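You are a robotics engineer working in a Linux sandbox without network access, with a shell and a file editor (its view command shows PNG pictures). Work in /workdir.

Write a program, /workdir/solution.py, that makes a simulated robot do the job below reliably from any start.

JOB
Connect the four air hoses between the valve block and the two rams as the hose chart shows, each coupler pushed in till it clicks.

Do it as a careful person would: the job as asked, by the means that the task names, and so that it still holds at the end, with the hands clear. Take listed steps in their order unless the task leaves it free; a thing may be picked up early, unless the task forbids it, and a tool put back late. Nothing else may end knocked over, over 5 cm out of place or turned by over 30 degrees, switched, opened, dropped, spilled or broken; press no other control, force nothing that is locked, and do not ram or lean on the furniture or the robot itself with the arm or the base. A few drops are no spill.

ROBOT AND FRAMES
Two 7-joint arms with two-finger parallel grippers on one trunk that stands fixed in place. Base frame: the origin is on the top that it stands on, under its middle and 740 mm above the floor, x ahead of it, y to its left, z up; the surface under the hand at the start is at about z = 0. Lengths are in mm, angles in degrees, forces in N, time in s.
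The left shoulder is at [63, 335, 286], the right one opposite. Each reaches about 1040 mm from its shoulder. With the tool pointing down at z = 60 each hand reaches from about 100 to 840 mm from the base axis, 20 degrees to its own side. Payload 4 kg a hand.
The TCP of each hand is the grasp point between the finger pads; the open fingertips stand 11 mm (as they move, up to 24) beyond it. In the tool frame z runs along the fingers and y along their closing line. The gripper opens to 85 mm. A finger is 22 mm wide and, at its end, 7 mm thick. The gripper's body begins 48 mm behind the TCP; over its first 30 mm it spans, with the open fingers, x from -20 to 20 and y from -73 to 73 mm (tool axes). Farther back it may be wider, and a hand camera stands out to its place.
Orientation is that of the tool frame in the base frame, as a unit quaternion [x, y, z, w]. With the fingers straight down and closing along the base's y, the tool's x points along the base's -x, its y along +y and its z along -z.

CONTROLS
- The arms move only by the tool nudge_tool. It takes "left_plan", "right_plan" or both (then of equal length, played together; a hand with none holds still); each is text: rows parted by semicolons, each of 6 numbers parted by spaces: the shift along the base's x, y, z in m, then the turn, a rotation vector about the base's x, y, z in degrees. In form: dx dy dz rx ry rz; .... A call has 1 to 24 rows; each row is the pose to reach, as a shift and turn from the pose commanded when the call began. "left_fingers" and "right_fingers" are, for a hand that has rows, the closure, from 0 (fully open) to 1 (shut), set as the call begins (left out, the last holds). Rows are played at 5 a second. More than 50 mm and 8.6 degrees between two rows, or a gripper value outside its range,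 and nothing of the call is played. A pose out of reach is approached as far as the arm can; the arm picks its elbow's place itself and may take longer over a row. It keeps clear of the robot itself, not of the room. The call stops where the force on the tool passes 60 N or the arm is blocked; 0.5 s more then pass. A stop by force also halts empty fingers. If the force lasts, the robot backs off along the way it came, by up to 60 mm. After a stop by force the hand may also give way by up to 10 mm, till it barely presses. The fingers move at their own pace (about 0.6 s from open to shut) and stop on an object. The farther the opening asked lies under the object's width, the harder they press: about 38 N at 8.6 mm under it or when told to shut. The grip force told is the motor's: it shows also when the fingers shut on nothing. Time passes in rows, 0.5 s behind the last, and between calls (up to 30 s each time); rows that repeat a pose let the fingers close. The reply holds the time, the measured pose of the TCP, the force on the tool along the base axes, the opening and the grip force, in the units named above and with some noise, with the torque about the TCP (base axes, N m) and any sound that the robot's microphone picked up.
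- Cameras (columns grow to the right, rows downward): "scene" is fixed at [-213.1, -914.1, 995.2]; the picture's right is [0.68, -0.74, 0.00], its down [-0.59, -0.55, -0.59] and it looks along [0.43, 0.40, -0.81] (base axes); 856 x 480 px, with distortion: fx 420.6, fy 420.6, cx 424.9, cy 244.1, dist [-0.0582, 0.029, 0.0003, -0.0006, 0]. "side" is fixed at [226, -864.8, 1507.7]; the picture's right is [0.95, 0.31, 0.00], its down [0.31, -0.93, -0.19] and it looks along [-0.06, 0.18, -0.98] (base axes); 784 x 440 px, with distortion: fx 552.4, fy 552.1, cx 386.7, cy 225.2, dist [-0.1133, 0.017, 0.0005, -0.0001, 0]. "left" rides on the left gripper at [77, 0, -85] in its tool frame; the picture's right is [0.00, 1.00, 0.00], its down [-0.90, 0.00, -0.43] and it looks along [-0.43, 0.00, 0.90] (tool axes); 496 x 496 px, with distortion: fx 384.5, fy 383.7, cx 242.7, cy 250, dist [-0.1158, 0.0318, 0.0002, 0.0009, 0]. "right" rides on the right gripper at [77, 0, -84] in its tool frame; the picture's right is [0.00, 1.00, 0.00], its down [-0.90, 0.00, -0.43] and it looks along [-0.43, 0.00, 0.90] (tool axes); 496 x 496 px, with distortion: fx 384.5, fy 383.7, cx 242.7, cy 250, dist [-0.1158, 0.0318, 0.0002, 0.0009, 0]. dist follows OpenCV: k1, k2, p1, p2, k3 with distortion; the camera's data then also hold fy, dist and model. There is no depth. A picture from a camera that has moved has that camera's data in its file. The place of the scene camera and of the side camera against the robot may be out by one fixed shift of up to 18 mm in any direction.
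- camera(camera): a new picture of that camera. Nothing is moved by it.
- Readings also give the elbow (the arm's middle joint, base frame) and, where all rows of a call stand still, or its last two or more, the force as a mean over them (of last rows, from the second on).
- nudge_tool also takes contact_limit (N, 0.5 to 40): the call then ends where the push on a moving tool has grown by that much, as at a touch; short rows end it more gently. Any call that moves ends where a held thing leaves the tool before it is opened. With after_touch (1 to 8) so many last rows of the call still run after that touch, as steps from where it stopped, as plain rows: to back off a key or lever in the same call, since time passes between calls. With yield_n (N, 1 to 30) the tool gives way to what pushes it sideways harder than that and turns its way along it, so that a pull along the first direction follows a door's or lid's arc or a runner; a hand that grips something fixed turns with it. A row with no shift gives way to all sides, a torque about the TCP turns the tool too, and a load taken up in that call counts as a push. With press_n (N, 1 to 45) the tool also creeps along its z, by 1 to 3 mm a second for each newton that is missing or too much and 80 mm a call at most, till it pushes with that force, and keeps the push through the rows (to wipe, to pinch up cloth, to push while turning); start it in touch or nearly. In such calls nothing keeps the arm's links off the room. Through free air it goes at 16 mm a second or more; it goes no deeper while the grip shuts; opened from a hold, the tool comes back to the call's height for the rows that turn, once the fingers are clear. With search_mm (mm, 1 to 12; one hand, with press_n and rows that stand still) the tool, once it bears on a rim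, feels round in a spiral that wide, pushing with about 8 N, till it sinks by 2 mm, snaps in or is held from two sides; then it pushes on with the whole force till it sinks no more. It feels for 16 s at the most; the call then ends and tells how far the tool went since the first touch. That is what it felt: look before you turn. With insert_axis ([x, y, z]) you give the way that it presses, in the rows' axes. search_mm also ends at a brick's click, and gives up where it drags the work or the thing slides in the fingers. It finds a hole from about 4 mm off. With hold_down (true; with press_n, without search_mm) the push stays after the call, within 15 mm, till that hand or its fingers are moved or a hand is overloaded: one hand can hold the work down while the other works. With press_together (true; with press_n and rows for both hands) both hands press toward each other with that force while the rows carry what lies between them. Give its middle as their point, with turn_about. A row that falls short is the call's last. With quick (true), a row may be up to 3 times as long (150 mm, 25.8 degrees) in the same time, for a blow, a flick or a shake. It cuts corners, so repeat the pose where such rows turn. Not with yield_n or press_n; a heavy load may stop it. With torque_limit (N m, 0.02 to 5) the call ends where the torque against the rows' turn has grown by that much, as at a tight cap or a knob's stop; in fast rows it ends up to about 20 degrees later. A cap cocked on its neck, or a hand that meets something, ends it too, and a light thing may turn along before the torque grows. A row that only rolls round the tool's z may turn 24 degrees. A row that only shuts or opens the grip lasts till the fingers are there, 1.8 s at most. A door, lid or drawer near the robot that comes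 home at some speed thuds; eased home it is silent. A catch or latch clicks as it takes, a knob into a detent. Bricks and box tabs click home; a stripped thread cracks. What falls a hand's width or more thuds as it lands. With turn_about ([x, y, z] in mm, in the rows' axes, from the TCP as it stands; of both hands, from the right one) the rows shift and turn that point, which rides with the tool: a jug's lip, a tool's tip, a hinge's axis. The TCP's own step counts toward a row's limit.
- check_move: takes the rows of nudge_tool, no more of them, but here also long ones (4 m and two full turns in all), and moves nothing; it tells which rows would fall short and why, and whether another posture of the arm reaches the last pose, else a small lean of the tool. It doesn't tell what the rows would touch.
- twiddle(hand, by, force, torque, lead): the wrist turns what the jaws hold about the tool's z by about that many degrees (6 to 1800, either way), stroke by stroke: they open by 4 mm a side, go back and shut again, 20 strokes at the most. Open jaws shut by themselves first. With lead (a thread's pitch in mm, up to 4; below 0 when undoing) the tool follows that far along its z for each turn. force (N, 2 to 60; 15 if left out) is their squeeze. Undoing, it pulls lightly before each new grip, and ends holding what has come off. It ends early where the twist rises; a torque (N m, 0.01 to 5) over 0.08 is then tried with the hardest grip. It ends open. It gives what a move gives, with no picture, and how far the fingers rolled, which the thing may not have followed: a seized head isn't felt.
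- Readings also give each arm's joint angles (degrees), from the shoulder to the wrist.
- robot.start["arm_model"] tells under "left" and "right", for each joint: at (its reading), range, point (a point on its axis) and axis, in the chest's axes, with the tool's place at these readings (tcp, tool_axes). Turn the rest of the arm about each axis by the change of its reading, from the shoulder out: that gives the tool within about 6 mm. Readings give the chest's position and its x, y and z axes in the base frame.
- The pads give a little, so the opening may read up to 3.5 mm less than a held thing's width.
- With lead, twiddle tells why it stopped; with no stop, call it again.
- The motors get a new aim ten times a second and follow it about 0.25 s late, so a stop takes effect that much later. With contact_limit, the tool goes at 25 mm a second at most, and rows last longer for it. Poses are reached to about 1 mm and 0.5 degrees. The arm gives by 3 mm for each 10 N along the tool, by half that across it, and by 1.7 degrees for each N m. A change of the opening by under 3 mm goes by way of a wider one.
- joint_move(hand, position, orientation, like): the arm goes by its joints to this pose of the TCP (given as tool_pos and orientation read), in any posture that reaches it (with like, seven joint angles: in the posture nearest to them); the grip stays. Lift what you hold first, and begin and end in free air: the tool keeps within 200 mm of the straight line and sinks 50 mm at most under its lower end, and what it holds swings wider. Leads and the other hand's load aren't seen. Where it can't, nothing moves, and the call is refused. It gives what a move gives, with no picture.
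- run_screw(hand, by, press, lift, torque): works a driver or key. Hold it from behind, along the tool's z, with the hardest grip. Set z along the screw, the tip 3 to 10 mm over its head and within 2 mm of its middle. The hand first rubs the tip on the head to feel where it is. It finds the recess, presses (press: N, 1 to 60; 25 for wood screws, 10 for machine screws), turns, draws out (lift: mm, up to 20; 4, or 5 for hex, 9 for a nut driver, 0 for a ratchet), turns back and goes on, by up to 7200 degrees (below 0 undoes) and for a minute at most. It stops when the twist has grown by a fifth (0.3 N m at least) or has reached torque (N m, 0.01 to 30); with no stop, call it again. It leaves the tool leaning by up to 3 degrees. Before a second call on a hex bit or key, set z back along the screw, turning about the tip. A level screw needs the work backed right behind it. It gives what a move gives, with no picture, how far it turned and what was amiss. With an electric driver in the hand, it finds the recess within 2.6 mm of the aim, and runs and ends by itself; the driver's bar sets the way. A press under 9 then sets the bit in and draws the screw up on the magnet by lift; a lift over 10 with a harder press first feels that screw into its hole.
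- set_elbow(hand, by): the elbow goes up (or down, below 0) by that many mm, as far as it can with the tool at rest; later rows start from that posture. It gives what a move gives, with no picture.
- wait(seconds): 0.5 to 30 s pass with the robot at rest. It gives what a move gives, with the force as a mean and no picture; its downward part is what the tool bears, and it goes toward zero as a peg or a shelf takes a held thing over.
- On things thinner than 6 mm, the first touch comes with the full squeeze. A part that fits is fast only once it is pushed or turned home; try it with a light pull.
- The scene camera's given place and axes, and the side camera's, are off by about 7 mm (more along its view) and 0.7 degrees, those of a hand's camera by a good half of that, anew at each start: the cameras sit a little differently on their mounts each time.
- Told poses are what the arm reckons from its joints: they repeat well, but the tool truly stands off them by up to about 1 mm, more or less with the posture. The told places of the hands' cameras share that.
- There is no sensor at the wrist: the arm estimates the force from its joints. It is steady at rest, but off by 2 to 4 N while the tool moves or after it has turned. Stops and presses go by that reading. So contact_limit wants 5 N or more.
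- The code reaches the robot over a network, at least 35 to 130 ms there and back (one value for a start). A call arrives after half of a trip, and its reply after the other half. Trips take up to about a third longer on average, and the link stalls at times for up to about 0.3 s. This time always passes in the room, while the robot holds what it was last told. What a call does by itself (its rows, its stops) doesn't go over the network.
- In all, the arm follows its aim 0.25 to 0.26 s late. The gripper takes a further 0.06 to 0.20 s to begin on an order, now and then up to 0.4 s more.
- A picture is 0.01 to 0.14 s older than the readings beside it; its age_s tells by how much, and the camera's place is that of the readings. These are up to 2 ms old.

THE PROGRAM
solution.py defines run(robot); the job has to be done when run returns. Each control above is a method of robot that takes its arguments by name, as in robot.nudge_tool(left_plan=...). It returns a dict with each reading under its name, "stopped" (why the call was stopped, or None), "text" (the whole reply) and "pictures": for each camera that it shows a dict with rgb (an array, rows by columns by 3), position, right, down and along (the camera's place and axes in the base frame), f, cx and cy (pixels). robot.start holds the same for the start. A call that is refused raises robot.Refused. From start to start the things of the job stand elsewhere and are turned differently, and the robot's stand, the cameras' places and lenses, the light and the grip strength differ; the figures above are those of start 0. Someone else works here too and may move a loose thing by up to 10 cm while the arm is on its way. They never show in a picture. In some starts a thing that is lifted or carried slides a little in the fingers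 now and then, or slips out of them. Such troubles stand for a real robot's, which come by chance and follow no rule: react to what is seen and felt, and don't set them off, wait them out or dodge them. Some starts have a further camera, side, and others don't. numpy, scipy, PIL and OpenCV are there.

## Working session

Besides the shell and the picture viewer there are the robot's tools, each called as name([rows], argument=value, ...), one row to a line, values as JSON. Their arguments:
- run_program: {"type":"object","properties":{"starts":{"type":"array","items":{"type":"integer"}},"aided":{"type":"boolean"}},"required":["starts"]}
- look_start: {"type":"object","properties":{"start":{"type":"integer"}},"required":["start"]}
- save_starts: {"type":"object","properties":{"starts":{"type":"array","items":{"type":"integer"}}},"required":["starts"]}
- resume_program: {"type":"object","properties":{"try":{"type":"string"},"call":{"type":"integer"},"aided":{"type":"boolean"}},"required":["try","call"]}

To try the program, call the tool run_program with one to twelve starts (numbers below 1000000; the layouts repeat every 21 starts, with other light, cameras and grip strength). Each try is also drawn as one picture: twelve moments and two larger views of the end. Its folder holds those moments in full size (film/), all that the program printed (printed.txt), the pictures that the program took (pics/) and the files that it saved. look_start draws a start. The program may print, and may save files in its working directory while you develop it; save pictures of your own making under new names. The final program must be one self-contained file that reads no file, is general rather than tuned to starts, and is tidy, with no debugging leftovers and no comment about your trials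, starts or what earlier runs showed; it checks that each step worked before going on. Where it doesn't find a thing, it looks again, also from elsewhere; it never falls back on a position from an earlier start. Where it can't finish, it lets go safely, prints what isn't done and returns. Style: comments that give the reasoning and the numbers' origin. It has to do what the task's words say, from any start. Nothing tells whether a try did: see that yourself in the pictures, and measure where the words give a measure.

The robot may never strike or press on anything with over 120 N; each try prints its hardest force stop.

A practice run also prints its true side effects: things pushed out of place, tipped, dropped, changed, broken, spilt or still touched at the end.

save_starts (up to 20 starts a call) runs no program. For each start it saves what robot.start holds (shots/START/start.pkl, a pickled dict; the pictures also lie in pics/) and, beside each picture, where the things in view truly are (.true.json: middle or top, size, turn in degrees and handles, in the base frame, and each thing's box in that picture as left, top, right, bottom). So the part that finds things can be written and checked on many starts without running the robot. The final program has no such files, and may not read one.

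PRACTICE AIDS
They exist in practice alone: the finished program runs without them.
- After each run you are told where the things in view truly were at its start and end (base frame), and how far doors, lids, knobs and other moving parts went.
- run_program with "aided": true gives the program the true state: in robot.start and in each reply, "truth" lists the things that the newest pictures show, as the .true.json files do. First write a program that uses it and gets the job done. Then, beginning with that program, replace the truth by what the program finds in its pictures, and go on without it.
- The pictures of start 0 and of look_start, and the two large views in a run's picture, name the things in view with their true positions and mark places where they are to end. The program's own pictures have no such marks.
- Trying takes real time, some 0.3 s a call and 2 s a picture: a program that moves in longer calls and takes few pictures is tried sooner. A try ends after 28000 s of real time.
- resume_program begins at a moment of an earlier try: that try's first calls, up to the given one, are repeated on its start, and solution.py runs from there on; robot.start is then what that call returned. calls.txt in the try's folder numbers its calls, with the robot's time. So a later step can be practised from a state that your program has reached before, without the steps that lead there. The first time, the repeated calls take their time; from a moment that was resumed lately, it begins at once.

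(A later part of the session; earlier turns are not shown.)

run_program(starts=[2,3,7,8,9,10], aided=true)

```text
start 2: the program ran to its end; ended at 638 s after 279 calls; force stops 0; side effects: none; picture: runs/014_start2/film.png
truly, at the start (base frame, mm): blue air hose middle [274.0, -174.0, 4.0]; blue coupler middle [266.0, 9.0, 8.0], turned -2.0 degrees; blue coupler middle [282.0, -358.0, 8.0], turned -176.0 degrees; orange air hose middle [284.0, -637.0, 4.0]; orange coupler middle [292.0, -444.0, 8.0], turned -3.0 degrees; orange coupler middle [263.0, -830.0, 8.0], turned 175.0 degrees; green air hose middle [164.0, -611.0, 4.0]; green coupler middle [126.0, -401.0, 8.0], turned 10.0 degrees; green coupler middle [189.0, -823.0, 8.0], turned -172.0 degrees; yellow air hose middle [255.0, -269.0, 6.0]; yellow coupler middle [335.0, -94.0, 9.0], turned 149.0 degrees; yellow coupler middle [203.0, -455.0, 8.0], turned -13.0 degrees; star cookie middle [435.0, 125.0, 14.0], turned -60.0 degrees; star cookie middle [325.0, 110.0, 14.0], turned 9.0 degrees; sugar topper middle [315.0, 195.0, 31.0], turned -90.0 degrees; fondant ring middle [240.0, 95.0, 14.0], turned -90.0 degrees
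truly, at the end (base frame, mm): blue air hose middle [209.0, -392.0, 27.0]; blue coupler middle [309.0, -352.0, 40.0], turned 0.0 degrees; blue coupler middle [307.0, -433.0, 40.0], turned -91.0 degrees; orange air hose middle [212.0, -563.0, 26.0]; orange coupler middle [309.0, -648.0, 40.0], turned -17.0 degrees; orange coupler middle [309.0, -478.0, 40.0], turned -97.0 degrees; green air hose middle [156.0, -358.0, 13.0]; green coupler middle [152.0, -539.0, 8.0], turned 27.0 degrees; green coupler middle [308.0, -268.0, 39.0], turned 104.0 degrees; yellow air hose middle [212.0, -651.0, 24.0]; yellow coupler middle [308.0, -568.0, 40.0], turned 90.0 degrees; yellow coupler middle [309.0, -732.0, 40.0], turned 89.0 degrees; hose chart middle [530.0, -457.0, 183.0], turned -80.0 degrees
0. -0.  0.] way yaws [-81. -81. -81. -81. -81.  75.  75.  75.  75.  75.   0.   0.   0.   0.] top 446.0
held [ 0.  0.  0. -0. -0.  0.] -> [ 1.5  0.1 -0.2  0.   2.6  0. ] 0.0390107315043375
pull 5.108102653974437 10.399640446012267 heard: snap
green hose: connected to dose ram A
measured [ 147.7 -530.2    8.   297.    -0.     0. ] guess [ 147.1 -530.6    8.   295.5    0.     0. ]
taken 161 None 0 [ 0.  -0.  -1.1  0.  10.   0. ] way yaws [ -65.  -63.  -63.  -63.  -87. -111. -111. -111. -111.] top 96.82307780435083
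green hose: another hose lies in the fingers' way
Not done: green hose to valve 3.

start 3: the program ran to its end; ended at 658 s after 283 calls; force stops 0; side effects: none; picture: runs/014_start3/film.png
truly, at the start (base frame, mm): blue air hose middle [293.0, -245.0, 4.0]; blue coupler middle [283.0, -62.0, 8.0], turned 2.0 degrees; blue coupler middle [291.0, -429.0, 8.0], turned -180.0 degrees; orange air hose middle [240.0, -709.0, 4.0]; orange coupler middle [230.0, -516.0, 8.0], turned 2.0 degrees; orange coupler middle [237.0, -903.0, 8.0], turned -180.0 degrees; green air hose middle [181.0, -647.0, 4.0]; green coupler middle [186.0, -433.0, 8.0], turned -2.0 degrees; green coupler middle [161.0, -859.0, 8.0], turned 176.0 degrees; yellow air hose middle [229.0, -185.0, 4.0]; yellow coupler middle [206.0, 7.0, 8.0], turned 6.0 degrees; yellow coupler middle [239.0, -378.0, 8.0], turned -176.0 degrees; hose chart middle [541.0, -390.0, 183.0], turned -86.0 degrees; star cookie middle [435.0, 175.0, 14.0], turned -60.0 degrees; star cookie middle [325.0, 160.0, 14.0], turned 9.0 degrees
truly, at the end (base frame, mm): blue air hose middle [210.0, -343.0, 28.0]; blue coupler middle [308.0, -302.0, 40.0], turned -84.0 degrees; blue coupler middle [309.0, -383.0, 40.0], turned -91.0 degrees; orange air hose middle [211.0, -512.0, 29.0]; orange coupler middle [309.0, -598.0, 40.0], turned -97.0 degrees; orange coupler middle [308.0, -427.0, 40.0], turned -93.0 degrees; green air hose middle [167.0, -332.0, 13.0]; green coupler middle [136.0, -530.0, 8.0], turned 6.0 degrees; green coupler middle [308.0, -218.0, 39.0], turned 100.0 degrees; yellow air hose middle [210.0, -600.0, 26.0]; yellow coupler middle [309.0, -518.0, 39.0], turned -79.0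 degrees; yellow coupler middle [308.0, -682.0, 40.0], turned -90.0 degrees
0.  -7.   0. ] way yaws [-93. -93. -93. -93. -93.  75.  75.  75.  75.  75.   0.   0.   0.   0.] top 466.0
held [-1.   0.  -0.5 -0.  -7.   0. ] -> [-1.1  0.  -0.5  0.1 -4.6  0. ] 0.024305478408761298
pull 4.960544276453134 10.399487784911019 heard: snap
green hose: connected to dose ram A
measured [ 133.8 -521.    11.4  275.8   -1.1    0. ] guess [ 134.3 -523.5    8.   274.9    0.     0. ]
taken 186 4 0 [-0.   0.  -3.6  1.   5.1  8.9] way yaws [-85. -84. -84. -84. -34.  -1.  -1.  -1.  -1.] top 113.32123088008137
green hose: another hose lies in the fingers' way
Not done: green hose to valve 3.

start 7: the program ran to its end; ended at 639 s after 302 calls; force stops 0; side effects: none; picture: runs/014_start7/film.png
truly, at the start (base frame, mm): blue air hose middle [233.0, -395.0, 4.0]; blue coupler middle [166.0, -224.0, 8.0], turned 20.0 degrees; blue coupler middle [288.0, -570.0, 8.0], turned -161.0 degrees; orange air hose middle [120.0, -736.0, 4.0]; orange coupler middle [95.0, -544.0, 8.0], turned 7.0 degrees; orange coupler middle [133.0, -929.0, 8.0], turned -175.0 degrees; green air hose middle [255.0, -757.0, 4.0]; green coupler middle [190.0, -554.0, 8.0], turned 17.0 degrees; green coupler middle [307.0, -964.0, 8.0], turned -165.0 degrees; yellow air hose middle [279.0, -267.0, 5.0]; yellow coupler middle [316.0, -77.0, 8.0], turned 167.0 degrees; yellow coupler middle [232.0, -455.0, 8.0], turned -26.0 degrees; star cookie middle [435.0, 75.0, 14.0], turned -60.0 degrees; star cookie middle [325.0, 60.0, 14.0], turned 9.0 degrees; pastry board middle [355.0, 145.0, 4.0], turned -90.0 degrees; sugar topper middle [315.0, 145.0, 31.0], turned -90.0 degrees
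truly, at the end (base frame, mm): blue air hose middle [208.0, -442.0, 32.0]; blue coupler middle [307.0, -402.0, 40.0], turned 87.0 degrees; blue coupler middle [307.0, -483.0, 40.0], turned 89.0 degrees; orange air hose middle [210.0, -613.0, 28.0]; orange coupler middle [307.0, -528.0, 40.0], turned -86.0 degrees; orange coupler middle [309.0, -698.0, 40.0], turned -91.0 degrees; green air hose middle [211.0, -446.0, 30.0]; green coupler middle [307.0, -572.0, 40.0], turned -90.0 degrees; green coupler middle [306.0, -319.0, 40.0], turned -88.0 degrees; yellow air hose middle [210.0, -700.0, 26.0]; yellow coupler middle [307.0, -618.0, 40.0], turned 83.0 degrees; yellow coupler middle [308.0, -782.0, 40.0], turned 83.0 degrees; hose chart middle [540.0, -560.0, 183.0], turned -92.0 degrees
top 407.0
held [ 0.  0.  0. -0. -0.  0.] -> [-0.1  0.1 -0.3 -0.  -0.4  0. ] 0.03924425780176049
pull 5.04761648270138 11.200232614834368 heard: snap
blue hose: connected to dose ram B
measured [  33.4 -601.4    8.   240.8   -0.     0. ] guess [  33.  -601.7    8.   240.7    0.     0. ]
taken 0 2 0 [ 0.  0.  0. -0. -0.  0.] way yaws [-119. -119. -119. -119.  -48.    0.    0.    0.    0.] top 110.0
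held [ 0.  0.  0. -0. -0.  0.] -> [ 1.4  0.1 -0.3 -0.1 -0.4  0. ] 0.048556136955305
pull 4.636612162344253 10.799877445932175 heard: snap
blue hose: connected to valve 1
All four hoses are connected.

start 8: the program ran to its end; ended at 771 s after 335 calls; force stops 0; side effects: none; picture: runs/014_start8/film.png
truly, at the start (base frame, mm): blue air hose middle [119.0, -359.0, 4.0]; blue coupler middle [140.0, -177.0, 8.0], turned -8.0 degrees; blue coupler middle [86.0, -539.0, 8.0], turned 171.0 degrees; orange air hose middle [272.0, -792.0, 6.0]; orange coupler middle [100.0, -707.0, 8.0], turned -120.0 degrees; orange coupler middle [458.0, -843.0, 8.0], turned 76.0 degrees; green air hose middle [172.0, -723.0, 4.0]; green coupler middle [249.0, -523.0, 8.0], turned -24.0 degrees; green coupler middle [90.0, -920.0, 8.0], turned 159.0 degrees; yellow air hose middle [258.0, -238.0, 4.0]; yellow coupler middle [250.0, -432.0, 8.0], turned 179.0 degrees; hose chart middle [552.0, -523.0, 183.0], turned -89.0 degrees; star cookie middle [435.0, 125.0, 14.0], turned -60.0 degrees; pastry board middle [355.0, 195.0, 4.0], turned -90.0 degrees; sugar topper middle [315.0, 195.0, 31.0], turned -90.0 degrees; star cookie middle [430.0, 265.0, 14.0], turned -37.0 degrees
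truly, at the end (base frame, mm): blue air hose middle [188.0, -456.0, 16.0]; blue coupler middle [308.0, -352.0, 40.0], turned 95.0 degrees; blue coupler middle [152.0, -628.0, 8.0], turned -176.0 degrees; orange air hose middle [211.0, -563.0, 32.0]; orange coupler middle [309.0, -478.0, 40.0], turned 92.0 degrees; orange coupler middle [309.0, -648.0, 40.0], turned 88.0 degrees; green air hose middle [166.0, -377.0, 14.0]; green coupler middle [153.0, -570.0, 15.0], turned 10.0 degrees; green coupler middle [308.0, -268.0, 40.0], turned 94.0 degrees; yellow air hose middle [210.0, -651.0, 28.0]; yellow coupler middle [309.0, -568.0, 40.0], turned -79.0 degrees; yellow coupler middle [308.0, -732.0, 40.0], turned -88.0 degrees; hose chart middle [552.0, -523.0, 183.0], turned -89.0 degrees
0.  -0.3  0.   5.   0. ] way yaws [-74. -73. -73. -73. -29.   0.   0.   0.   0.] top 110.00369225048267
green hose: another hose lies in the fingers' way
measured [ 152.5 -523.     8.   -99.3    0.     0. ] guess [ 152.8 -523.1    8.   -99.9    0.     0. ]
taken 672 None 0 [ 0.   0.  -1.1 -0.  10.   0. ] way yaws [-100.  -99.  -99.  -99. -110. -122. -122. -122. -122.] top 96.82307780435085
blue hose: another hose lies in the fingers' way
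measured None guess [ 148.2 -563.3    8.   -88.8    0.     0. ]
blue hose: it is not where it was seen
Not done: blue hose to valve 1, green hose to valve 3.

start 9: the program ran to its end; ended at 865 s after 354 calls; force stops 0; side effects: none; picture: runs/014_start9/film.png
truly, at the start (base frame, mm): blue air hose middle [227.0, -330.0, 4.0]; blue coupler middle [166.0, -157.0, 8.0], turned 15.0 degrees; blue coupler middle [291.0, -502.0, 8.0], turned -157.0 degrees; orange air hose middle [137.0, -641.0, 4.0]; orange coupler middle [105.0, -450.0, 8.0], turned 8.0 degrees; orange coupler middle [155.0, -834.0, 8.0], turned -173.0 degrees; green air hose middle [73.0, -648.0, 4.0]; green coupler middle [33.0, -438.0, 8.0], turned 10.0 degrees; green coupler middle [100.0, -859.0, 8.0], turned -172.0 degrees; yellow air hose middle [275.0, -301.0, 7.0]; yellow coupler middle [332.0, -116.0, 8.0], turned -17.0 degrees; yellow coupler middle [198.0, -478.0, 8.0], turned 158.0 degrees; hose chart middle [520.0, -485.0, 183.0], turned -96.0 degrees; star cookie middle [435.0, 125.0, 14.0], turned -60.0 degrees; star cookie middle [325.0, 110.0, 14.0], turned 9.0 degrees; sugar topper middle [315.0, 195.0, 31.0], turned -90.0 degrees
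truly, at the end (base frame, mm): blue air hose middle [230.0, -327.0, 4.0]; blue coupler middle [163.0, -156.0, 8.0], turned 20.0 degrees; blue coupler middle [289.0, -501.0, 8.0], turned -159.0 degrees; orange air hose middle [211.0, -563.0, 30.0]; orange coupler middle [309.0, -648.0, 40.0], turned -92.0 degrees; orange coupler middle [308.0, -478.0, 40.0], turned -95.0 degrees; green air hose middle [211.0, -395.0, 29.0]; green coupler middle [307.0, -522.0, 40.0], turned 90.0 degrees; green coupler middle [307.0, -268.0, 40.0], turned 90.0 degrees; yellow air hose middle [208.0, -651.0, 28.0]; yellow coupler middle [306.0, -568.0, 40.0], turned -87.0 degrees; yellow coupler middle [308.0, -732.0, 40.0], turned -90.0 degrees; hose chart middle [520.0, -485.0, 183.0], turned -96.0 degrees
 [ 1.7 -0.  -0.5  0.  -0.3  0. ] 0.04595865270097036
pull 4.884551830111186 8.794396704734766 heard: snap
green hose: connected to dose ram A
measured [ 129.8 -570.1    8.   284.7   -0.     0. ] guess [ 129.2 -569.6    8.   284.4    0.     0. ]
taken 1 4 0 [ 0.   0.  -0.2 -0.   5.   0. ] way yaws [-76. -75. -75. -75. -30.   0.   0.   0.   0.] top 109.968463090066
held [ 0.   0.  -0.2 -0.   5.   0. ] -> [ 1.2 -0.  -0.6 -0.1  4.5  0. ] 0.0419972002312686
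pull 4.372197337070045 9.897469450565438 heard: snap
green hose: connected to valve 3
Not done: blue hose to dose ram B, blue hose to valve 1.

start 10: the program ran to its end; ended at 853 s after 380 calls; force stops 0; side effects: none; picture: runs/014_start10/film.png
truly, at the start (base frame, mm): blue air hose middle [239.0, -228.0, 4.0]; blue coupler middle [289.0, -51.0, 8.0], turned -17.0 degrees; blue coupler middle [177.0, -401.0, 8.0], turned 161.0 degrees; orange air hose middle [265.0, -679.0, 4.0]; orange coupler middle [303.0, -489.0, 8.0], turned -12.0 degrees; orange coupler middle [215.0, -866.0, 8.0], turned 166.0 degrees; green air hose middle [122.0, -675.0, 4.0]; green coupler middle [88.0, -464.0, 8.0], turned 8.0 degrees; green coupler middle [141.0, -888.0, 8.0], turned -174.0 degrees; yellow air hose middle [298.0, -209.0, 4.0]; yellow coupler middle [339.0, -20.0, 8.0], turned -18.0 degrees; yellow coupler middle [267.0, -400.0, 8.0], turned 175.0 degrees; hose chart middle [543.0, -553.0, 183.0], turned -76.0 degrees; star cookie middle [435.0, 125.0, 14.0], turned -60.0 degrees; star cookie middle [325.0, 110.0, 14.0], turned 9.0 degrees
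truly, at the end (base frame, mm): blue air hose middle [208.0, -393.0, 24.0]; blue coupler middle [308.0, -352.0, 40.0], turned 46.0 degrees; blue coupler middle [304.0, -434.0, 39.0], turned -96.0 degrees; orange air hose middle [211.0, -563.0, 28.0]; orange coupler middle [308.0, -648.0, 40.0], turned 92.0 degrees; orange coupler middle [309.0, -478.0, 40.0], turned -96.0 degrees; green air hose middle [211.0, -392.0, 30.0]; green coupler middle [307.0, -522.0, 40.0], turned 88.0 degrees; green coupler middle [308.0, -268.0, 40.0], turned 91.0 degrees; yellow air hose middle [210.0, -650.0, 26.0]; yellow coupler middle [307.0, -568.0, 40.0], turned -81.0 degrees; yellow coupler middle [309.0, -732.0, 40.0], turned -88.0 degrees; hose chart middle [543.0, -553.0, 183.0], turned -76.0 degrees
.  -2.9 -0.  20.   0. ] way yaws [  34.   33.   33.   33.  -46. -125. -125. -125. -125.] top 94.5561578543358
green hose: shifted for a better grip
measured [  39.6 -801.7    8.   234.8   -0.     0. ] guess [  39.2 -801.7    8.   236.6    0.     0. ]
taken 0 0 0 [ 0.   0.  -0.2  0.   5.   0. ] way yaws [-123. -125. -125. -125.   94.    0.    0.    0.    0.    0.] top 220.23485942885378
held [ 0.   0.  -0.2  0.   5.   0. ] -> [-0.9 -0.  -0.7  0.   4.6  0. ] 0.02978189778714139
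pull 5.441026047820148 8.503168301068655 heard: snap
green hose: connected to dose ram A
All four hoses are connected.
```

```bash
cd /workdir; for s in 2 3; do echo == $s; grep -v '^  #' runs/014_start$s/log.txt | cut -c1-200 | grep -v '^held\|^pull\|^\[' ; done
```

```text
== 2
module 0.7933553744768814 (array([ 315.7, -501. ,    0. ]), 357.8)
   orange 0 [ -55.7 -320.9    8. ] -94 cost 25.8 (9.5, 3, 0, array([-0.,  0.]))
   orange 0 [-28.4  48.7   8. ] 86 cost 25.8 None
   blue 0 [-39.6 154.    8. ] -84 cost 26.1 None
   blue 0 [-55.1 502.5   8. ] 87 cost 26.1 (7.1, 1, 9, array([5., 0.]))
   yellow 0 [-115.6   50.9    8. ] -99 cost 26.8 None
   yellow 0 [ 13.8 402.7   8. ] 55 cost 26.8 (5.3, 5, 0, array([-0.,  0.]))
   green 0 [-131.8 -314.1    8. ] -82 cost 28.7 None
   green 0 [-193.2   89.8    8. ] 99 cost 28.7 None
measured [ 331.  -100.4    8.    57.5   -0.     0. ] guess [333.7 -97.2   8.   55.5   0.    0. ]
taken 0 5 0 [ 0.  0.  0. -0. -0.  0.] way yaws [55. 57. 57. 57. 57. 65. 65. 65. 65. 65.  0.  0.  0.  0.] top 427.0
yellow hose: connected to valve 4
   yellow 0 [-365.4 -186.8    8. ] -152 cost 5.2 (4.4, 7, 0, array([-0.,  0.]))
measured [ -44.5 -684.7    8.   206.4   -0.     0. ] guess [ -45.5 -686.7    8.   208.5    0.     0. ]
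taken 0 7 0 [ 0.  0.  0. -0. -0.  0.] way yaws [-151. -154. -154. -154.  -61.    0.    0.    0.    0.] top 110.0
yellow hose: connected to nozzle ram B
   orange 0 [ -56.5 -320.5    8. ] -94 cost 25.9 (8.0, 3, 0, array([-0.,  0.]))
   orange 0 [-29.3  49.3   8. ] 85 cost 25.9 None
   blue 0 [-41.3 154.3   8. ] -83 cost 26.0 None
   blue 0 [-54.8 502.2   8. ] 88 cost 26.0 None
   green 0 [-132.7 -313.6    8. ] -81 cost 28.8 None
   green 0 [-194.1   90.3    8. ] 99 cost 28.8 None
measured [ 264.4 -821.     8.   265.7   -0.     0. ] guess [ 263.4 -820.4    8.   266.1    0.     0. ]
taken 0 3 0 [ 0.  0.  0. -0. -0.  0.] way yaws [-94. -94. -94. -94. -94.  65.  65.  65.  65.  65.   0.   0.   0.   0.] top 427.0
orange hose: connected to valve 2
   orange 0 [-357.3  -92.1    8. ] -150 cost 20.1 (3.6, 6, 0, array([-0.,  0.]))
measured [ -40.3 -592.     8.   206.4   -0.     0. ] guess [ -37.4 -592.     8.   210.     0.     0. ]
taken 3 6 0 [ 0.  0.  0. -0. -0.  0.] way yaws [-150. -154. -154. -154.  -61.    0.    0.    0.    0.] top 110.0
orange hose: connected to nozzle ram A
   blue 0 [-40.2 154.6   8. ] -83 cost 26.0 None
   blue 0 [-55.  501.9   8. ] 89 cost 26.0 (8.7, 1, 9, array([5., 0.]))
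   green 0 [-132.1 -313.4    8. ] -82 cost 28.6 None
   green 0 [-193.3   90.5    8. ] 99 cost 28.6 None
measured [264.6   0.8   8.   88.   -0.    0. ] guess [264.9   2.    8.   89.5   0.    0. ]
taken 0 1 9 [ 0.  -0.  -0.2  0.   5.   0. ] way yaws [89. 88. 88. 88. 88. 65. 65. 65. 65. 65.  0.  0.  0.  0.] top 407.0
blue hose: connected to dose ram B
   blue 0 [-191.5 -112.     8. ] -88 cost 1.4 (4.1, 2, 9, array([-0.,  0.]))
measured [ 128.7 -611.4    8.   271.1   -0.     0. ] guess [ 128.5 -611.9    8.   271.9    0.     0. ]
taken 1 2 9 [ 0.  0.  0. -0. -0.  0.] way yaws [-88. -89. -89. -89. -36.   0.   0.   0.   0.] top 109.13818384165964
blue hose: connected to valve 1
   green 0 [-131.5 -314.1    8. ] -81 cost 28.6 (17.5, 0, -17, array([-0.,  0.]))
measured [ 189.2 -814.3    8.   279.2   -0.     0. ] guess [ 188.5 -813.9    8.   279.3    0.     0. ]
taken 0 0 -17 [ 0.  0.  0. -0. -0.  0.] way yaws [-81. -81. -81. -81. -81.  75.  75.  75.  75.  75.   0.   0.   0.   0.] top 446.0
green hose: connected to dose ram A
   green 36 [-196.1   21.2    8. ] -68 cost 25.7 None
   green 56 [-203.5   40.5    8. ] -70 cost 26.5 None
   green 80 [-210.7   62.6    8. ] -75 cost 27.5 None
   green 117 [-216.1   99.7    8. ] -88 cost 28.9 None
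   green 0 [-172.8  -30.7    8. ] -65 cost 34.3 (53.2, None, 0, array([10.,  0.]))
measured [ 147.7 -530.2    8.   297.    -0.     0. ] guess [ 147.1 -530.6    8.   295.5    0.     0. ]
taken 161 None 0 [ 0.  -0.  -1.1  0.  10.   0. ] way yaws [ -65.  -63.  -63.  -63.  -87. -111. -111. -111. -111.] top 96.82307780435083
green hose: another hose lies in the fingers' way
   green 40 [-195.9   21.3    8. ] -68 cost 25.9 None
   green 66 [-205.2   45.1    8. ] -71 cost 26.9 None
   green 103 [-214.2   81.2    8. ] -81 cost 28.4 None
   green 139 [-215.4  118.8    8. ] -97 cost 29.9 None
   green 40 [-195.8   21.5    8. ] -68 cost 25.9 None
   green 66 [-205.4   45.1    8. ] -70 cost 26.9 None
   green 103 [-214.5   81.1    8. ] -82 cost 28.4 None
   green 139 [-215.7  118.8    8. ] -97 cost 29.9 None
   green 40 [-195.9   21.5    8. ] -68 cost 26.0 None
   green 65 [-205.3   45.     8. ] -70 cost 27.0 None
   green 103 [-214.4   81.2    8. ] -81 cost 28.5 None
   green 140 [-215.5  119.4    8. ] -97 cost 30.0 None
   green 41 [-195.2   19.8    8. ] -67 cost 26.0 None
   green 61 [-202.8   38.8    8. ] -70 cost 26.8 None
   green 86 [-210.7   62.6    8. ] -75 cost 27.8 None
   green 124 [-216.3  100.1    8. ] -87 cost 29.3 None
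   green 42 [-195.5   20.5    8. ] -67 cost 26.0 None
   green 68 [-205.6   45.1    8. ] -70 cost 27.1 None
   green 105 [-214.6   80.7    8. ] -81 cost 28.5 None
   green 142 [-215.9  118.8    8. ] -97 cost 30.0 None
   green 42 [-195.8   20.8    8. ] -68 cost 26.1 None
   green 68 [-205.5   45.     8. ] -71 cost 27.1 None
   green 105 [-214.5   80.9    8. ] -81 cost 28.6 None
   green 143 [-215.6  119.7    8. ] -98 cost 30.1 None
Not done: green hose to valve 3.
== 3
module 0.7873444202153832 (array([ 325. , -452.8,    0. ]), 358.8)
   blue 0 [-30.2  29.4   8. ] -88 cost 25.6 None
   blue 0 [-35.7 378.9   8. ] 92 cost 25.6 (11.6, 1, 0, array([5., 0.]))
   orange 0 [-90.5 -77.4   8. ] 90 cost 27.0 (5.5, 3, 9, array([-0.,  0.]))
   orange 0 [ -82.2 -447.9    8. ] -90 cost 27.0 None
   yellow 0 [-112.7  451.5    8. ] 95 cost 27.1 (5.2, 5, 0, array([-0.,  0.]))
   yellow 0 [-82.1  76.9   8. ] -83 cost 27.1 None
   green 0 [-135.1    5.4    8. ] 87 cost 28.4 None
   green 0 [-158.2 -403.1    8. ] -92 cost 28.4 None
measured [208.1   0.2   8.   95.   -0.    0. ] guess [207.7   0.8   8.   95.4   0.    0. ]
taken 0 5 0 [ 0.  0.  0. -0. -0.  0.] way yaws [95. 95. 95. 95. 95. 65. 65. 65. 65. 65.  0.  0.  0.  0.] top 427.0
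yellow hose: connected to valve 4
   yellow 0 [-211.3 -347.7    8. ] -96 cost 3.4 (3.0, 7, 0, array([-0.,  0.]))
measured [ 107.7 -794.3    8.   263.8   -0.     0. ] guess [ 107.8 -798.2    8.   264.     0.     0. ]
taken 0 7 0 [ 0.  0.  0. -0. -0.  0.] way yaws [-96. -96. -96. -96. -38.   0.   0.   0.   0.] top 109.99999999999997
yellow hose: connected to nozzle ram B
   blue 0 [-35.6 379.    8. ] 92 cost 25.6 (11.8, 1, 0, array([5., 0.]))
   blue 0 [-28.6  30.    8. ] -88 cost 25.6 None
   orange 0 [ -82.3 -447.     8. ] -91 cost 27.0 None
   green 0 [-158.3 -402.5    8. ] -93 cost 28.4 None
   green 0 [-134.5    6.8    8. ] 87 cost 28.4 None
measured [285.  -70.4   8.   91.2  -0.    0. ] guess [284.7 -71.9   8.   91.9   0.    0. ]
taken 0 1 0 [-0.   0.  -0.2  0.   5.   0. ] way yaws [92. 91. 91. 91. 91. 65. 65. 65. 65. 65.  0.  0.  0.  0.] top 407.0
blue hose: connected to dose ram B
   blue 0 [-238.9  -94.5    8. ] -110 cost 0.8 (11.2, 2, 0, array([5.1, 9. ]))
measured [  79.9 -542.7    8.   250.7    0.     0. ] guess [  80.6 -545.     8.   250.4    0.     0. ]
taken 2 2 0 [-0.  -0.  -3.4  0.8  5.1  9. ] way yaws [-110. -109. -109. -109.  -44.   -1.   -1.   -1.   -1.] top 113.12101302698096
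blue hose: connected to valve 1
   orange 0 [ -82.8 -446.5    8. ] -88 cost 27.0 (9.6, 3, 9, array([-0.,  0.]))
   green 0 [-134.     6.7    8. ] 87 cost 28.4 None
   green 0 [-158.  -401.9    8. ] -93 cost 28.4 None
measured [ 236.1 -894.8    8.   271.    -0.     0. ] guess [ 236.1 -897.2    8.   271.8    0.     0. ]
taken 0 3 9 [ 0.  0.  0. -0. -0.  0.] way yaws [-88. -89. -89. -89. -89.  65.  65.  65.  65.  65.   0.   0.   0.   0.] top 407.0
orange hose: connected to valve 2
   orange 0 [-270.5 -205.     8. ] -120 cost 4.6 (3.5, 6, 0, array([-0.,  0.]))
measured [  47.1 -653.8    8.   240.8   -0.     0. ] guess [  48.9 -655.5    8.   240.1    0.     0. ]
taken 0 6 0 [ 0.  0.  0. -0. -0.  0.] way yaws [-120. -119. -119. -119.  -48.    0.    0.    0.    0.] top 109.99999999999997
orange hose: connected to nozzle ram A
   green 0 [-158.9 -401.9    8. ] -93 cost 28.4 (21.3, 0, -17, array([-7.,  0.]))
measured [ 159.5 -850.7    8.   267.4   -0.     0. ] guess [ 160.1 -852.5    8.   267.3    0.     0. ]
taken 0 0 -17 [-1.   0.  -0.5 -0.  -7.   0. ] way yaws [-93. -93. -93. -93. -93.  75.  75.  75.  75.  75.   0.   0.   0.   0.] top 466.0
green hose: connected to dose ram A
   green 44 [-189.9   -9.1    8. ] -86 cost 25.9 None
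   green 64 [-191.6   11.1    8. ] -85 cost 26.7 None
   green 103 [-193.1   50.6    8. ] -90 cost 28.3 None
   green 0 [-185.3  -72.9    8. ] -85 cost 28.7 (57.9, None, 0, array([10.,  0.]))
   green 144 [-190.3   90.8    8. ] -101 cost 59.9 None
measured [ 133.8 -521.    11.4  275.8   -1.1    0. ] guess [ 134.3 -523.5    8.   274.9    0.     0. ]
taken 186 4 0 [-0.   0.  -3.6  1.   5.1  8.9] way yaws [-85. -84. -84. -84. -34.  -1.  -1.  -1.  -1.] top 113.32123088008137
green hose: another hose lies in the fingers' way
   green 43 [-189.6   -8.5    8. ] -85 cost 26.2 None
   green 79 [-192.6   27.6    8. ] -87 cost 27.6 None
   green 103 [-193.    50.9    8. ] -91 cost 28.6 None
   green 141 [-190.6   89.5    8. ] -100 cost 60.1 None
   green 43 [-189.6   -8.5    8. ] -85 cost 26.1 None
   green 81 [-192.8   28.9    8. ] -87 cost 27.6 None
   green 102 [-193.3   50.5    8. ] -90 cost 28.5 None
   green 141 [-190.9   89.1    8. ] -100 cost 60.0 None
   green 47 [-189.6   -8.4    8. ] -85 cost 26.2 None
   green 85 [-192.6   29.8    8. ] -87 cost 27.7 None
   green 106 [-193.    50.5    8. ] -91 cost 28.6 None
   green 144 [-190.8   89.1    8. ] -99 cost 60.1 None
   green 44 [-189.9   -8.7    8. ] -86 cost 25.9 None
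   green 81 [-192.6   28.1    8. ] -87 cost 27.4 None
   green 104 [-192.9   50.8    8. ] -91 cost 28.3 None
   green 144 [-190.1   91.     8. ] -101 cost 59.9 None
   green 44 [-189.8   -8.6    8. ] -85 cost 26.0 None
   green 82 [-192.7   29.     8. ] -87 cost 27.5 None
   green 103 [-193.1   50.4    8. ] -91 cost 28.3 None
   green 143 [-190.5   90.1    8. ] -101 cost 59.9 None
   green 44 [-189.8   -8.5    8. ] -85 cost 26.1 None
   green 83 [-192.9   29.8    8. ] -87 cost 27.6 None
   green 103 [-193.3   50.3    8. ] -91 cost 28.4 None
   green 123 [-192.8   70.3    8. ] -93 cost 31.6 None
Not done: green hose to valve 3.
```

View /workdir/runs/014_start2/film.png

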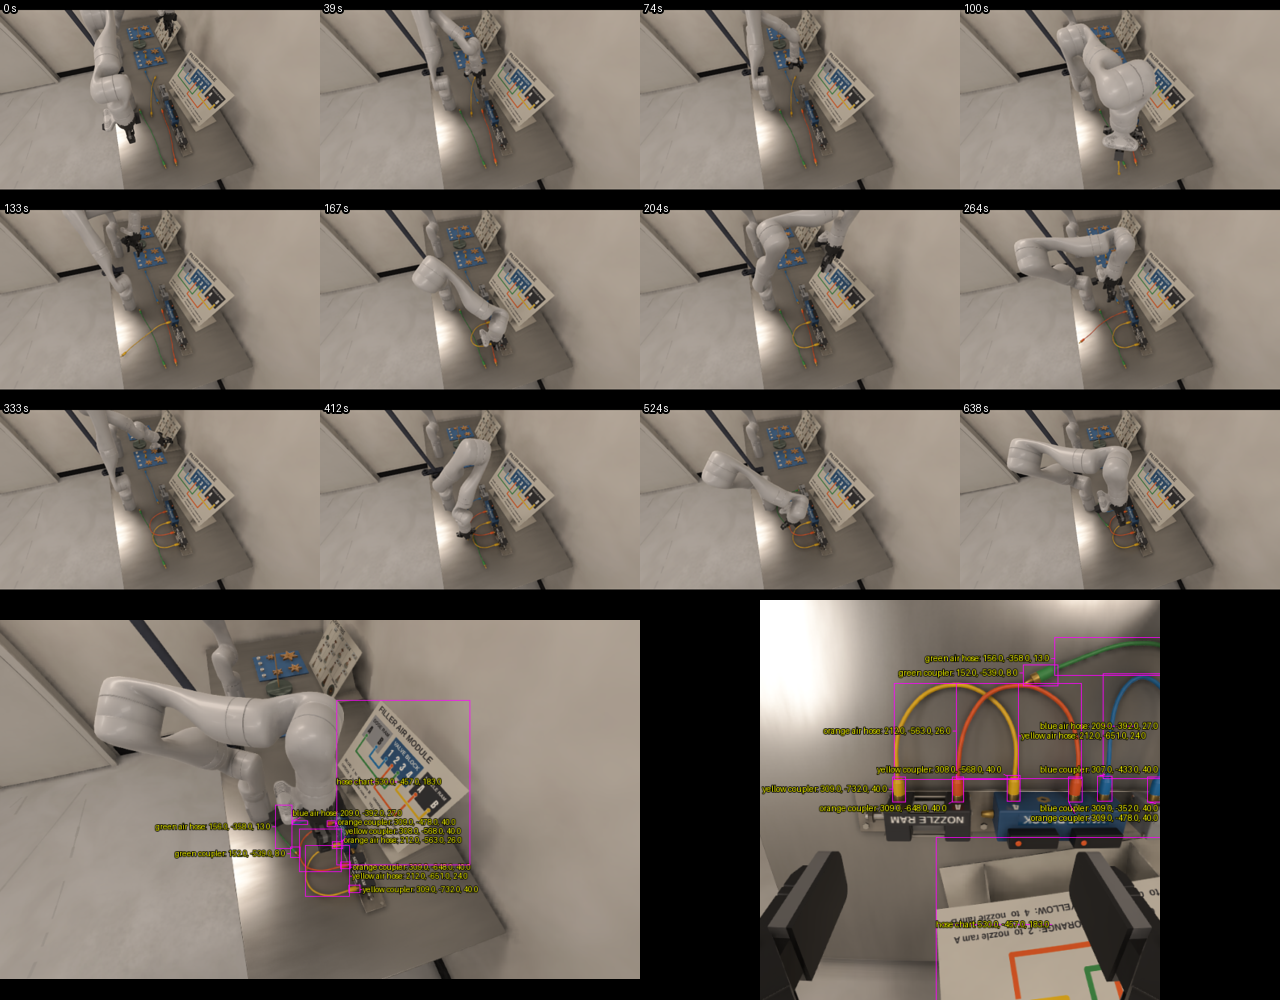

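```bash
cd /workdir; for s in 8 9; do echo == $s; grep -v '^  #' runs/014_start$s/log.txt | cut -c1-170 | grep -v '^held\|^pull\|^\[\|^measured' | awk '{k=$1" "$2; if ($NF=="None" && $2!="0") next; print}' ; done
```

```text
== 8
module 0.7896004034199156 (array([ 324. , -501.5,    0. ]), 0.27999999999999997)
   yellow 0 [-67.6  74.6   8. ] -87 cost 26.5 (24.6, None, 0, array([20.,  0.]))
   yellow 0 [-64.2 450.9   8. ] 87 cost 26.5 (5.4, 5, 0, array([-0.,  0.]))
   blue 0 [-179.5  315.     8. ] 81 cost 27.0 None
   blue 0 [-231.9  -29.9    8. ] -99 cost 27.0 None
   orange 0 [-211.9 -211.1    8. ] 149 cost 27.6 None
   green 0 [-226.2 -412.4    8. ] -110 cost 28.2 None
   green 0 [-73.7 -31.3   8. ] 65 cost 28.2 None
taken 0 5 0 [ 0.  0.  0. -0. -0.  0.] way yaws [87. 90. 90. 90. 90. 55. 55. 55. 55. 55.  0.  0.  0.  0.] top 427.0
yellow hose: connected to valve 4
   yellow 0 [-281.4 -300.4    8. ] -117 cost 4.8 (3.8, 7, 0, array([-0.,  0.]))
taken 0 7 0 [ 0.  0.  0. -0. -0.  0.] way yaws [-117. -112. -112. -112.  -45.    0.    0.    0.    0.] top 110.0
yellow hose: connected to nozzle ram B
   blue 0 [-179.6  315.9    8. ] 81 cost 25.9 (21.7, None, 0, array([20.,  0.]))
   blue 0 [-232.   -29.6    8. ] -99 cost 25.9 None
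   orange 0 [-210.7 -205.5    8. ] 151 cost 27.5 (8.4, 3, 0, array([-0.,  0.]))
   green 0 [-226.2 -412.     8. ] -110 cost 28.4 None
taken 8 3 0 [ 0.  0.  0. -0. -0.  0.] way yaws [151. 150. 150. 150. 150. 150.  55.  55.  55.  55.   0.   0.   0.   0.] top 427.0
orange hose: connected to valve 2
   orange 0 [-280.5 -190.2    8. ] -122 cost 4.9 (3.7, 6, 0, array([-0.,  0.]))
taken 0 6 0 [ 0.  0.  0. -0. -0.  0.] way yaws [-122. -122. -122. -122.  -49.    0.    0.    0.    0.] top 110.0
orange hose: connected to nozzle ram A
   blue 0 [-179.8  316.     8. ] 81 cost 26.0 (21.7, None, 0, array([20.,  0.]))
   blue 0 [-231.9  -29.4    8. ] -99 cost 26.0 None
   green 0 [-226.5 -412.1    8. ] -110 cost 28.6 None
taken 6 None 0 [-0.   0.  -2.9  0.  20.   0. ] way yaws [81. 81. 81. 81. 77. 72. 72. 72. 72.] top 94.55615785433577
blue hose: shifted for a better grip
   blue 0 [-193.6   78.2    8. ] -98 cost 26.1 (25.6, None, 0, array([30.,  0.]))
   blue 0 [-119.8  421.     8. ] 73 cost 26.1 (7.7, 1, 9, array([5., 0.]))
   green 0 [-226.2 -411.8    8. ] -110 cost 28.5 None
taken 0 1 9 [-0.  -0.  -0.2 -0.   5.   0. ] way yaws [73. 73. 73. 73. 73. 65. 65. 65. 65. 65.  0.  0.  0.  0.] top 407.0
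blue hose: connected to dose ram B
   green 0 [-225.9 -412.1    8. ] -110 cost 28.3 (18.4, 0, -17, array([-0.,  0.]))
   blue 0 [-166.1 -118.2    8. ] -82 cost 31.3 (4.0, 2, 9, array([-0.,  0.]))
   green 0 [-73.  -29.5   8. ] 66 cost 33.4 None
taken 202 2 9 [ 0.  0.  0. -0. -0.  0.] way yaws [-82. -81. -81. -81. -32.   0.   0.   0.   0.] top 109.13818384165964
blue hose: another hose lies in the fingers' way
   green 0 [-226.4 -412.     8. ] -110 cost 28.6 (18.9, 0, -17, array([-0.,  0.]))
taken 0 0 -17 [ 0.  0.  0. -0. -0.  0.] way yaws [-110. -110. -110. -110. -110.   75.   75.   75.   75.   75.    0.    0.    0.    0.] top 446.0
green hose: connected to dose ram A
   green 0 [-169.4  -60.7    8. ] -74 cost 34.2 (3.7, 4, 0, array([5., 0.]))
taken 364 4 0 [ 0.  -0.  -0.3  0.   5.   0. ] way yaws [-74. -73. -73. -73. -29.   0.   0.   0.   0.] top 110.00369225048267
green hose: another hose lies in the fingers' way
   blue 77 [-166.7  -21.7    8. ] -100 cost 54.1 (32.0, None, 0, array([10.,  0.]))
taken 672 None 0 [ 0.   0.  -1.1 -0.  10.   0. ] way yaws [-100.  -99.  -99.  -99. -110. -122. -122. -122. -122.] top 96.82307780435085
blue hose: another hose lies in the fingers' way
   blue 36 [-171.2  -62.     8. ] -89 cost 52.5 (31.6, None, 0, array([10.,  0.]))
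blue hose: it is not where it was seen
Not done: blue hose to valve 1, green hose to valve 3.
== 9
module 0.7693890811020815 (array([ 327.2, -503.5,    0. ]), -1.2000000000000002)
   yellow 0 [-120.4   27.9    8. ] -110 cost 25.9 (18.7, 5, 0, array([5.1, 9. ]))
   yellow 0 [  9.7 379.6   8. ] 72 cost 25.9 (6.5, 5, 0, array([-0.,  0.]))
   blue 0 [-152.3  334.6    8. ] 104 cost 26.2 None
   orange 0 [-214.4   42.6    8. ] 98 cost 29.5 None
   orange 0 [-166.4 -325.3    8. ] -83 cost 29.5 None
   green 0 [-222.4 -350.6    8. ] -81 cost 31.1 None
   green 0 [-286.8   54.2    8. ] 99 cost 31.1 None
taken 0 5 0 [ 0.  0.  0. -0. -0.  0.] way yaws [72. 73. 73. 73. 73. 55. 55. 55. 55. 55.  0.  0.  0.  0.] top 427.0
yellow hose: connected to valve 4
   blue 0 [-153.8  334.5    8. ] 109 cost 25.7 (21.3, None, 0, array([20.,  0.]))
   blue 0 [-35.4   7.    8. ] -67 cost 25.7 None
   orange 0 [-166.  -325.4    8. ] -83 cost 29.5 (8.0, 3, 0, array([-0.,  0.]))
   orange 0 [-214.4   42.8    8. ] 97 cost 29.5 None
   green 0 [-286.8   53.9    8. ] 99 cost 31.1 None
   yellow 0 [-198. -349.    8.] -88 cost 33.9 (2.8, 7, 0, array([-0.,  0.]))
taken 269 7 0 [ 0.  0.  0. -0. -0.  0.] way yaws [-88. -89. -89. -89. -36.   0.   0.   0.   0.] top 109.99999999999997
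yellow hose: another hose lies in the fingers' way
   blue 0 [-153.5  334.7    8. ] 108 cost 25.7 (21.3, None, 0, array([20.,  0.]))
   blue 0 [-35.3   7.1   8. ] -67 cost 25.7 None
   orange 0 [-166.  -325.1    8. ] -83 cost 29.4 (8.0, 3, 0, array([-0.,  0.]))
   orange 0 [-214.4   42.8    8. ] 98 cost 29.4 None
   green 0 [-286.7   53.7    8. ] 99 cost 31.1 None
taken 7 3 0 [ 0.  0.  0. -0. -0.  0.] way yaws [-83. -83. -83. -83. -83.  55.  55.  55.  55.  55.   0.   0.   0.   0.] top 427.0
orange hose: connected to valve 2
   orange 0 [-302.  -179.3    8. ] -127 cost 4.6 (3.8, 6, 0, array([-0.,  0.]))
taken 0 6 0 [ 0.  0.  0. -0. -0.  0.] way yaws [-127. -126. -126. -126.  -51.    0.    0.    0.    0.] top 109.99999999999997
orange hose: connected to nozzle ram A
   blue 0 [-153.7  334.8    8. ] 109 cost 25.6 (21.3, None, 0, array([20.,  0.]))
   green 0 [-286.4   53.9    8. ] 99 cost 31.1 None
   green 0 [-222.3 -350.1    8. ] -81 cost 36.2 None
taken 55 1 9 [-0.  -0.  -3.4 -0.8  5.1 -9. ] way yaws [109. 108. 108. 108. 108.  65.  65.  65.  65.  65.   1.   1.   1.   1.] top 407.0
blue hose: another hose lies in the fingers' way
   yellow 128 [-197.1 -180.5    8. ] -112 cost 29.2 (20.0, None, 0, array([-0.,  0.]))
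   green 0 [-286.3   54.2    8. ] 99 cost 31.0 None
   green 0 [-222.5 -350.2    8. ] -81 cost 44.5 None
taken 0 None 0 [ 0.  0.  0. -0. -0.  0.] way yaws [-112. -113. -113. -113. -125. -138. -138. -138. -138.] top 97.0
yellow hose: shifted for a better grip
   yellow 102 [-215.3 -202.5    8. ] -114 cost 28.8 (21.4, None, 0, array([-0.,  0.]))
   green 0 [-262.1 -352.6    8. ] -88 cost 31.6 (14.1, 0, -17, array([-0.,  0.]))
   green 0 [-293.4   54.2    8. ] 97 cost 31.6 None
   yellow 0 [-249.  -320.2    8. ] -95 cost 34.7 (2.6, 7, 0, array([-0.,  0.]))
taken 277 7 0 [ 0.  0.  0. -0. -0.  0.] way yaws [-95. -94. -94. -94. -38.   0.   0.   0.   0.] top 109.99999999999997
yellow hose: another hose lies in the fingers' way
   yellow 112 [-214.8 -201.2    8. ] -115 cost 29.0 (21.4, None, 0, array([-0.,  0.]))
   green 0 [-262.4 -352.7    8. ] -88 cost 31.6 (14.2, 0, -17, array([-0.,  0.]))
   green 0 [-293.1   54.     8. ] 98 cost 31.6 None
taken 25 0 -17 [ 0.  0.  0. -0. -0.  0.] way yaws [-88. -89. -89. -89. -89.  75.  75.  75.  75.  75.   0.   0.   0.   0.] top 446.0
green hose: another hose lies in the fingers' way
   yellow 111 [-215.2 -201.9    8. ] -115 cost 28.9 (21.4, None, 0, array([-0.,  0.]))
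   green 0 [-292.8   53.9    8. ] 99 cost 31.6 None
taken 0 None 0 [ 0.  0.  0. -0. -0.  0.] way yaws [-115. -115. -115. -115. -110. -104. -104. -104. -104.] top 97.0
yellow hose: shifted for a better grip
   yellow 0 [-151.8 -364.8    8. ] -81 cost 3.6 (2.8, 7, 0, array([-0.,  0.]))
taken 0 7 0 [ 0.  0.  0. -0. -0.  0.] way yaws [-81. -79. -79. -79. -32.   0.   0.   0.   0.] top 109.99999999999997
yellow hose: connected to nozzle ram B
   green 0 [-288.9   54.6    8. ] 95 cost 31.6 (31.3, None, 0, array([-30.,   0.]))
   blue 0 [-34.9   7.    8. ] -69 cost 55.7 None
green hose: it is not where it was seen
   green 53 [-263.7 -279.8    8. ] -93 cost 53.7 (19.9, None, 0, array([-0.,  0.]))
   blue 0 [-35.2   7.2   8. ] -69 cost 56.3 None
   green 0 [-289.2   55.2    8. ] 95 cost 56.6 None
taken 0 None 0 [ 0.  0.  0. -0. -0.  0.] way yaws [-93. -94. -94. -94. -85. -75. -75. -75. -75.] top 97.0
green hose: shifted for a better grip
   green 0 [-271.    23.1    8. ] 96 cost 31.2 (29.4, None, 0, array([-30.,   0.]))
   green 0 [-204.5 -382.2    8. ] -77 cost 31.2 (13.8, 0, -17, array([-0.,  0.]))
taken 0 0 -17 [ 0.  0.  0. -0. -0.  0.] way yaws [-77. -79. -79. -79. -79.  75.  75.  75.  75.  75.   0.   0.   0.   0.] top 446.0
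green hose: connected to dose ram A
   green 0 [-190.8  -69.7    8. ] -76 cost 4.2 (4.0, 4, 0, array([5., 0.]))
taken 1 4 0 [ 0.   0.  -0.2 -0.   5.   0. ] way yaws [-76. -75. -75. -75. -30.   0.   0.   0.   0.] top 109.968463090066
green hose: connected to valve 3
   blue 0 [-35.    7.1   8. ] -68 cost 55.6 None
   blue 0 [-35.    7.1   8. ] -68 cost 55.9 None
   blue 0 [-35.    7.1   8. ] -68 cost 56.0 None
   blue 0 [-36.7   9.9   8. ] -70 cost 55.8 None
   blue 0 [-36.7   9.9   8. ] -70 cost 55.9 None
   blue 0 [-36.7   9.9   8. ] -70 cost 56.1 None
Not done: blue hose to dose ram B, blue hose to valve 1.
```

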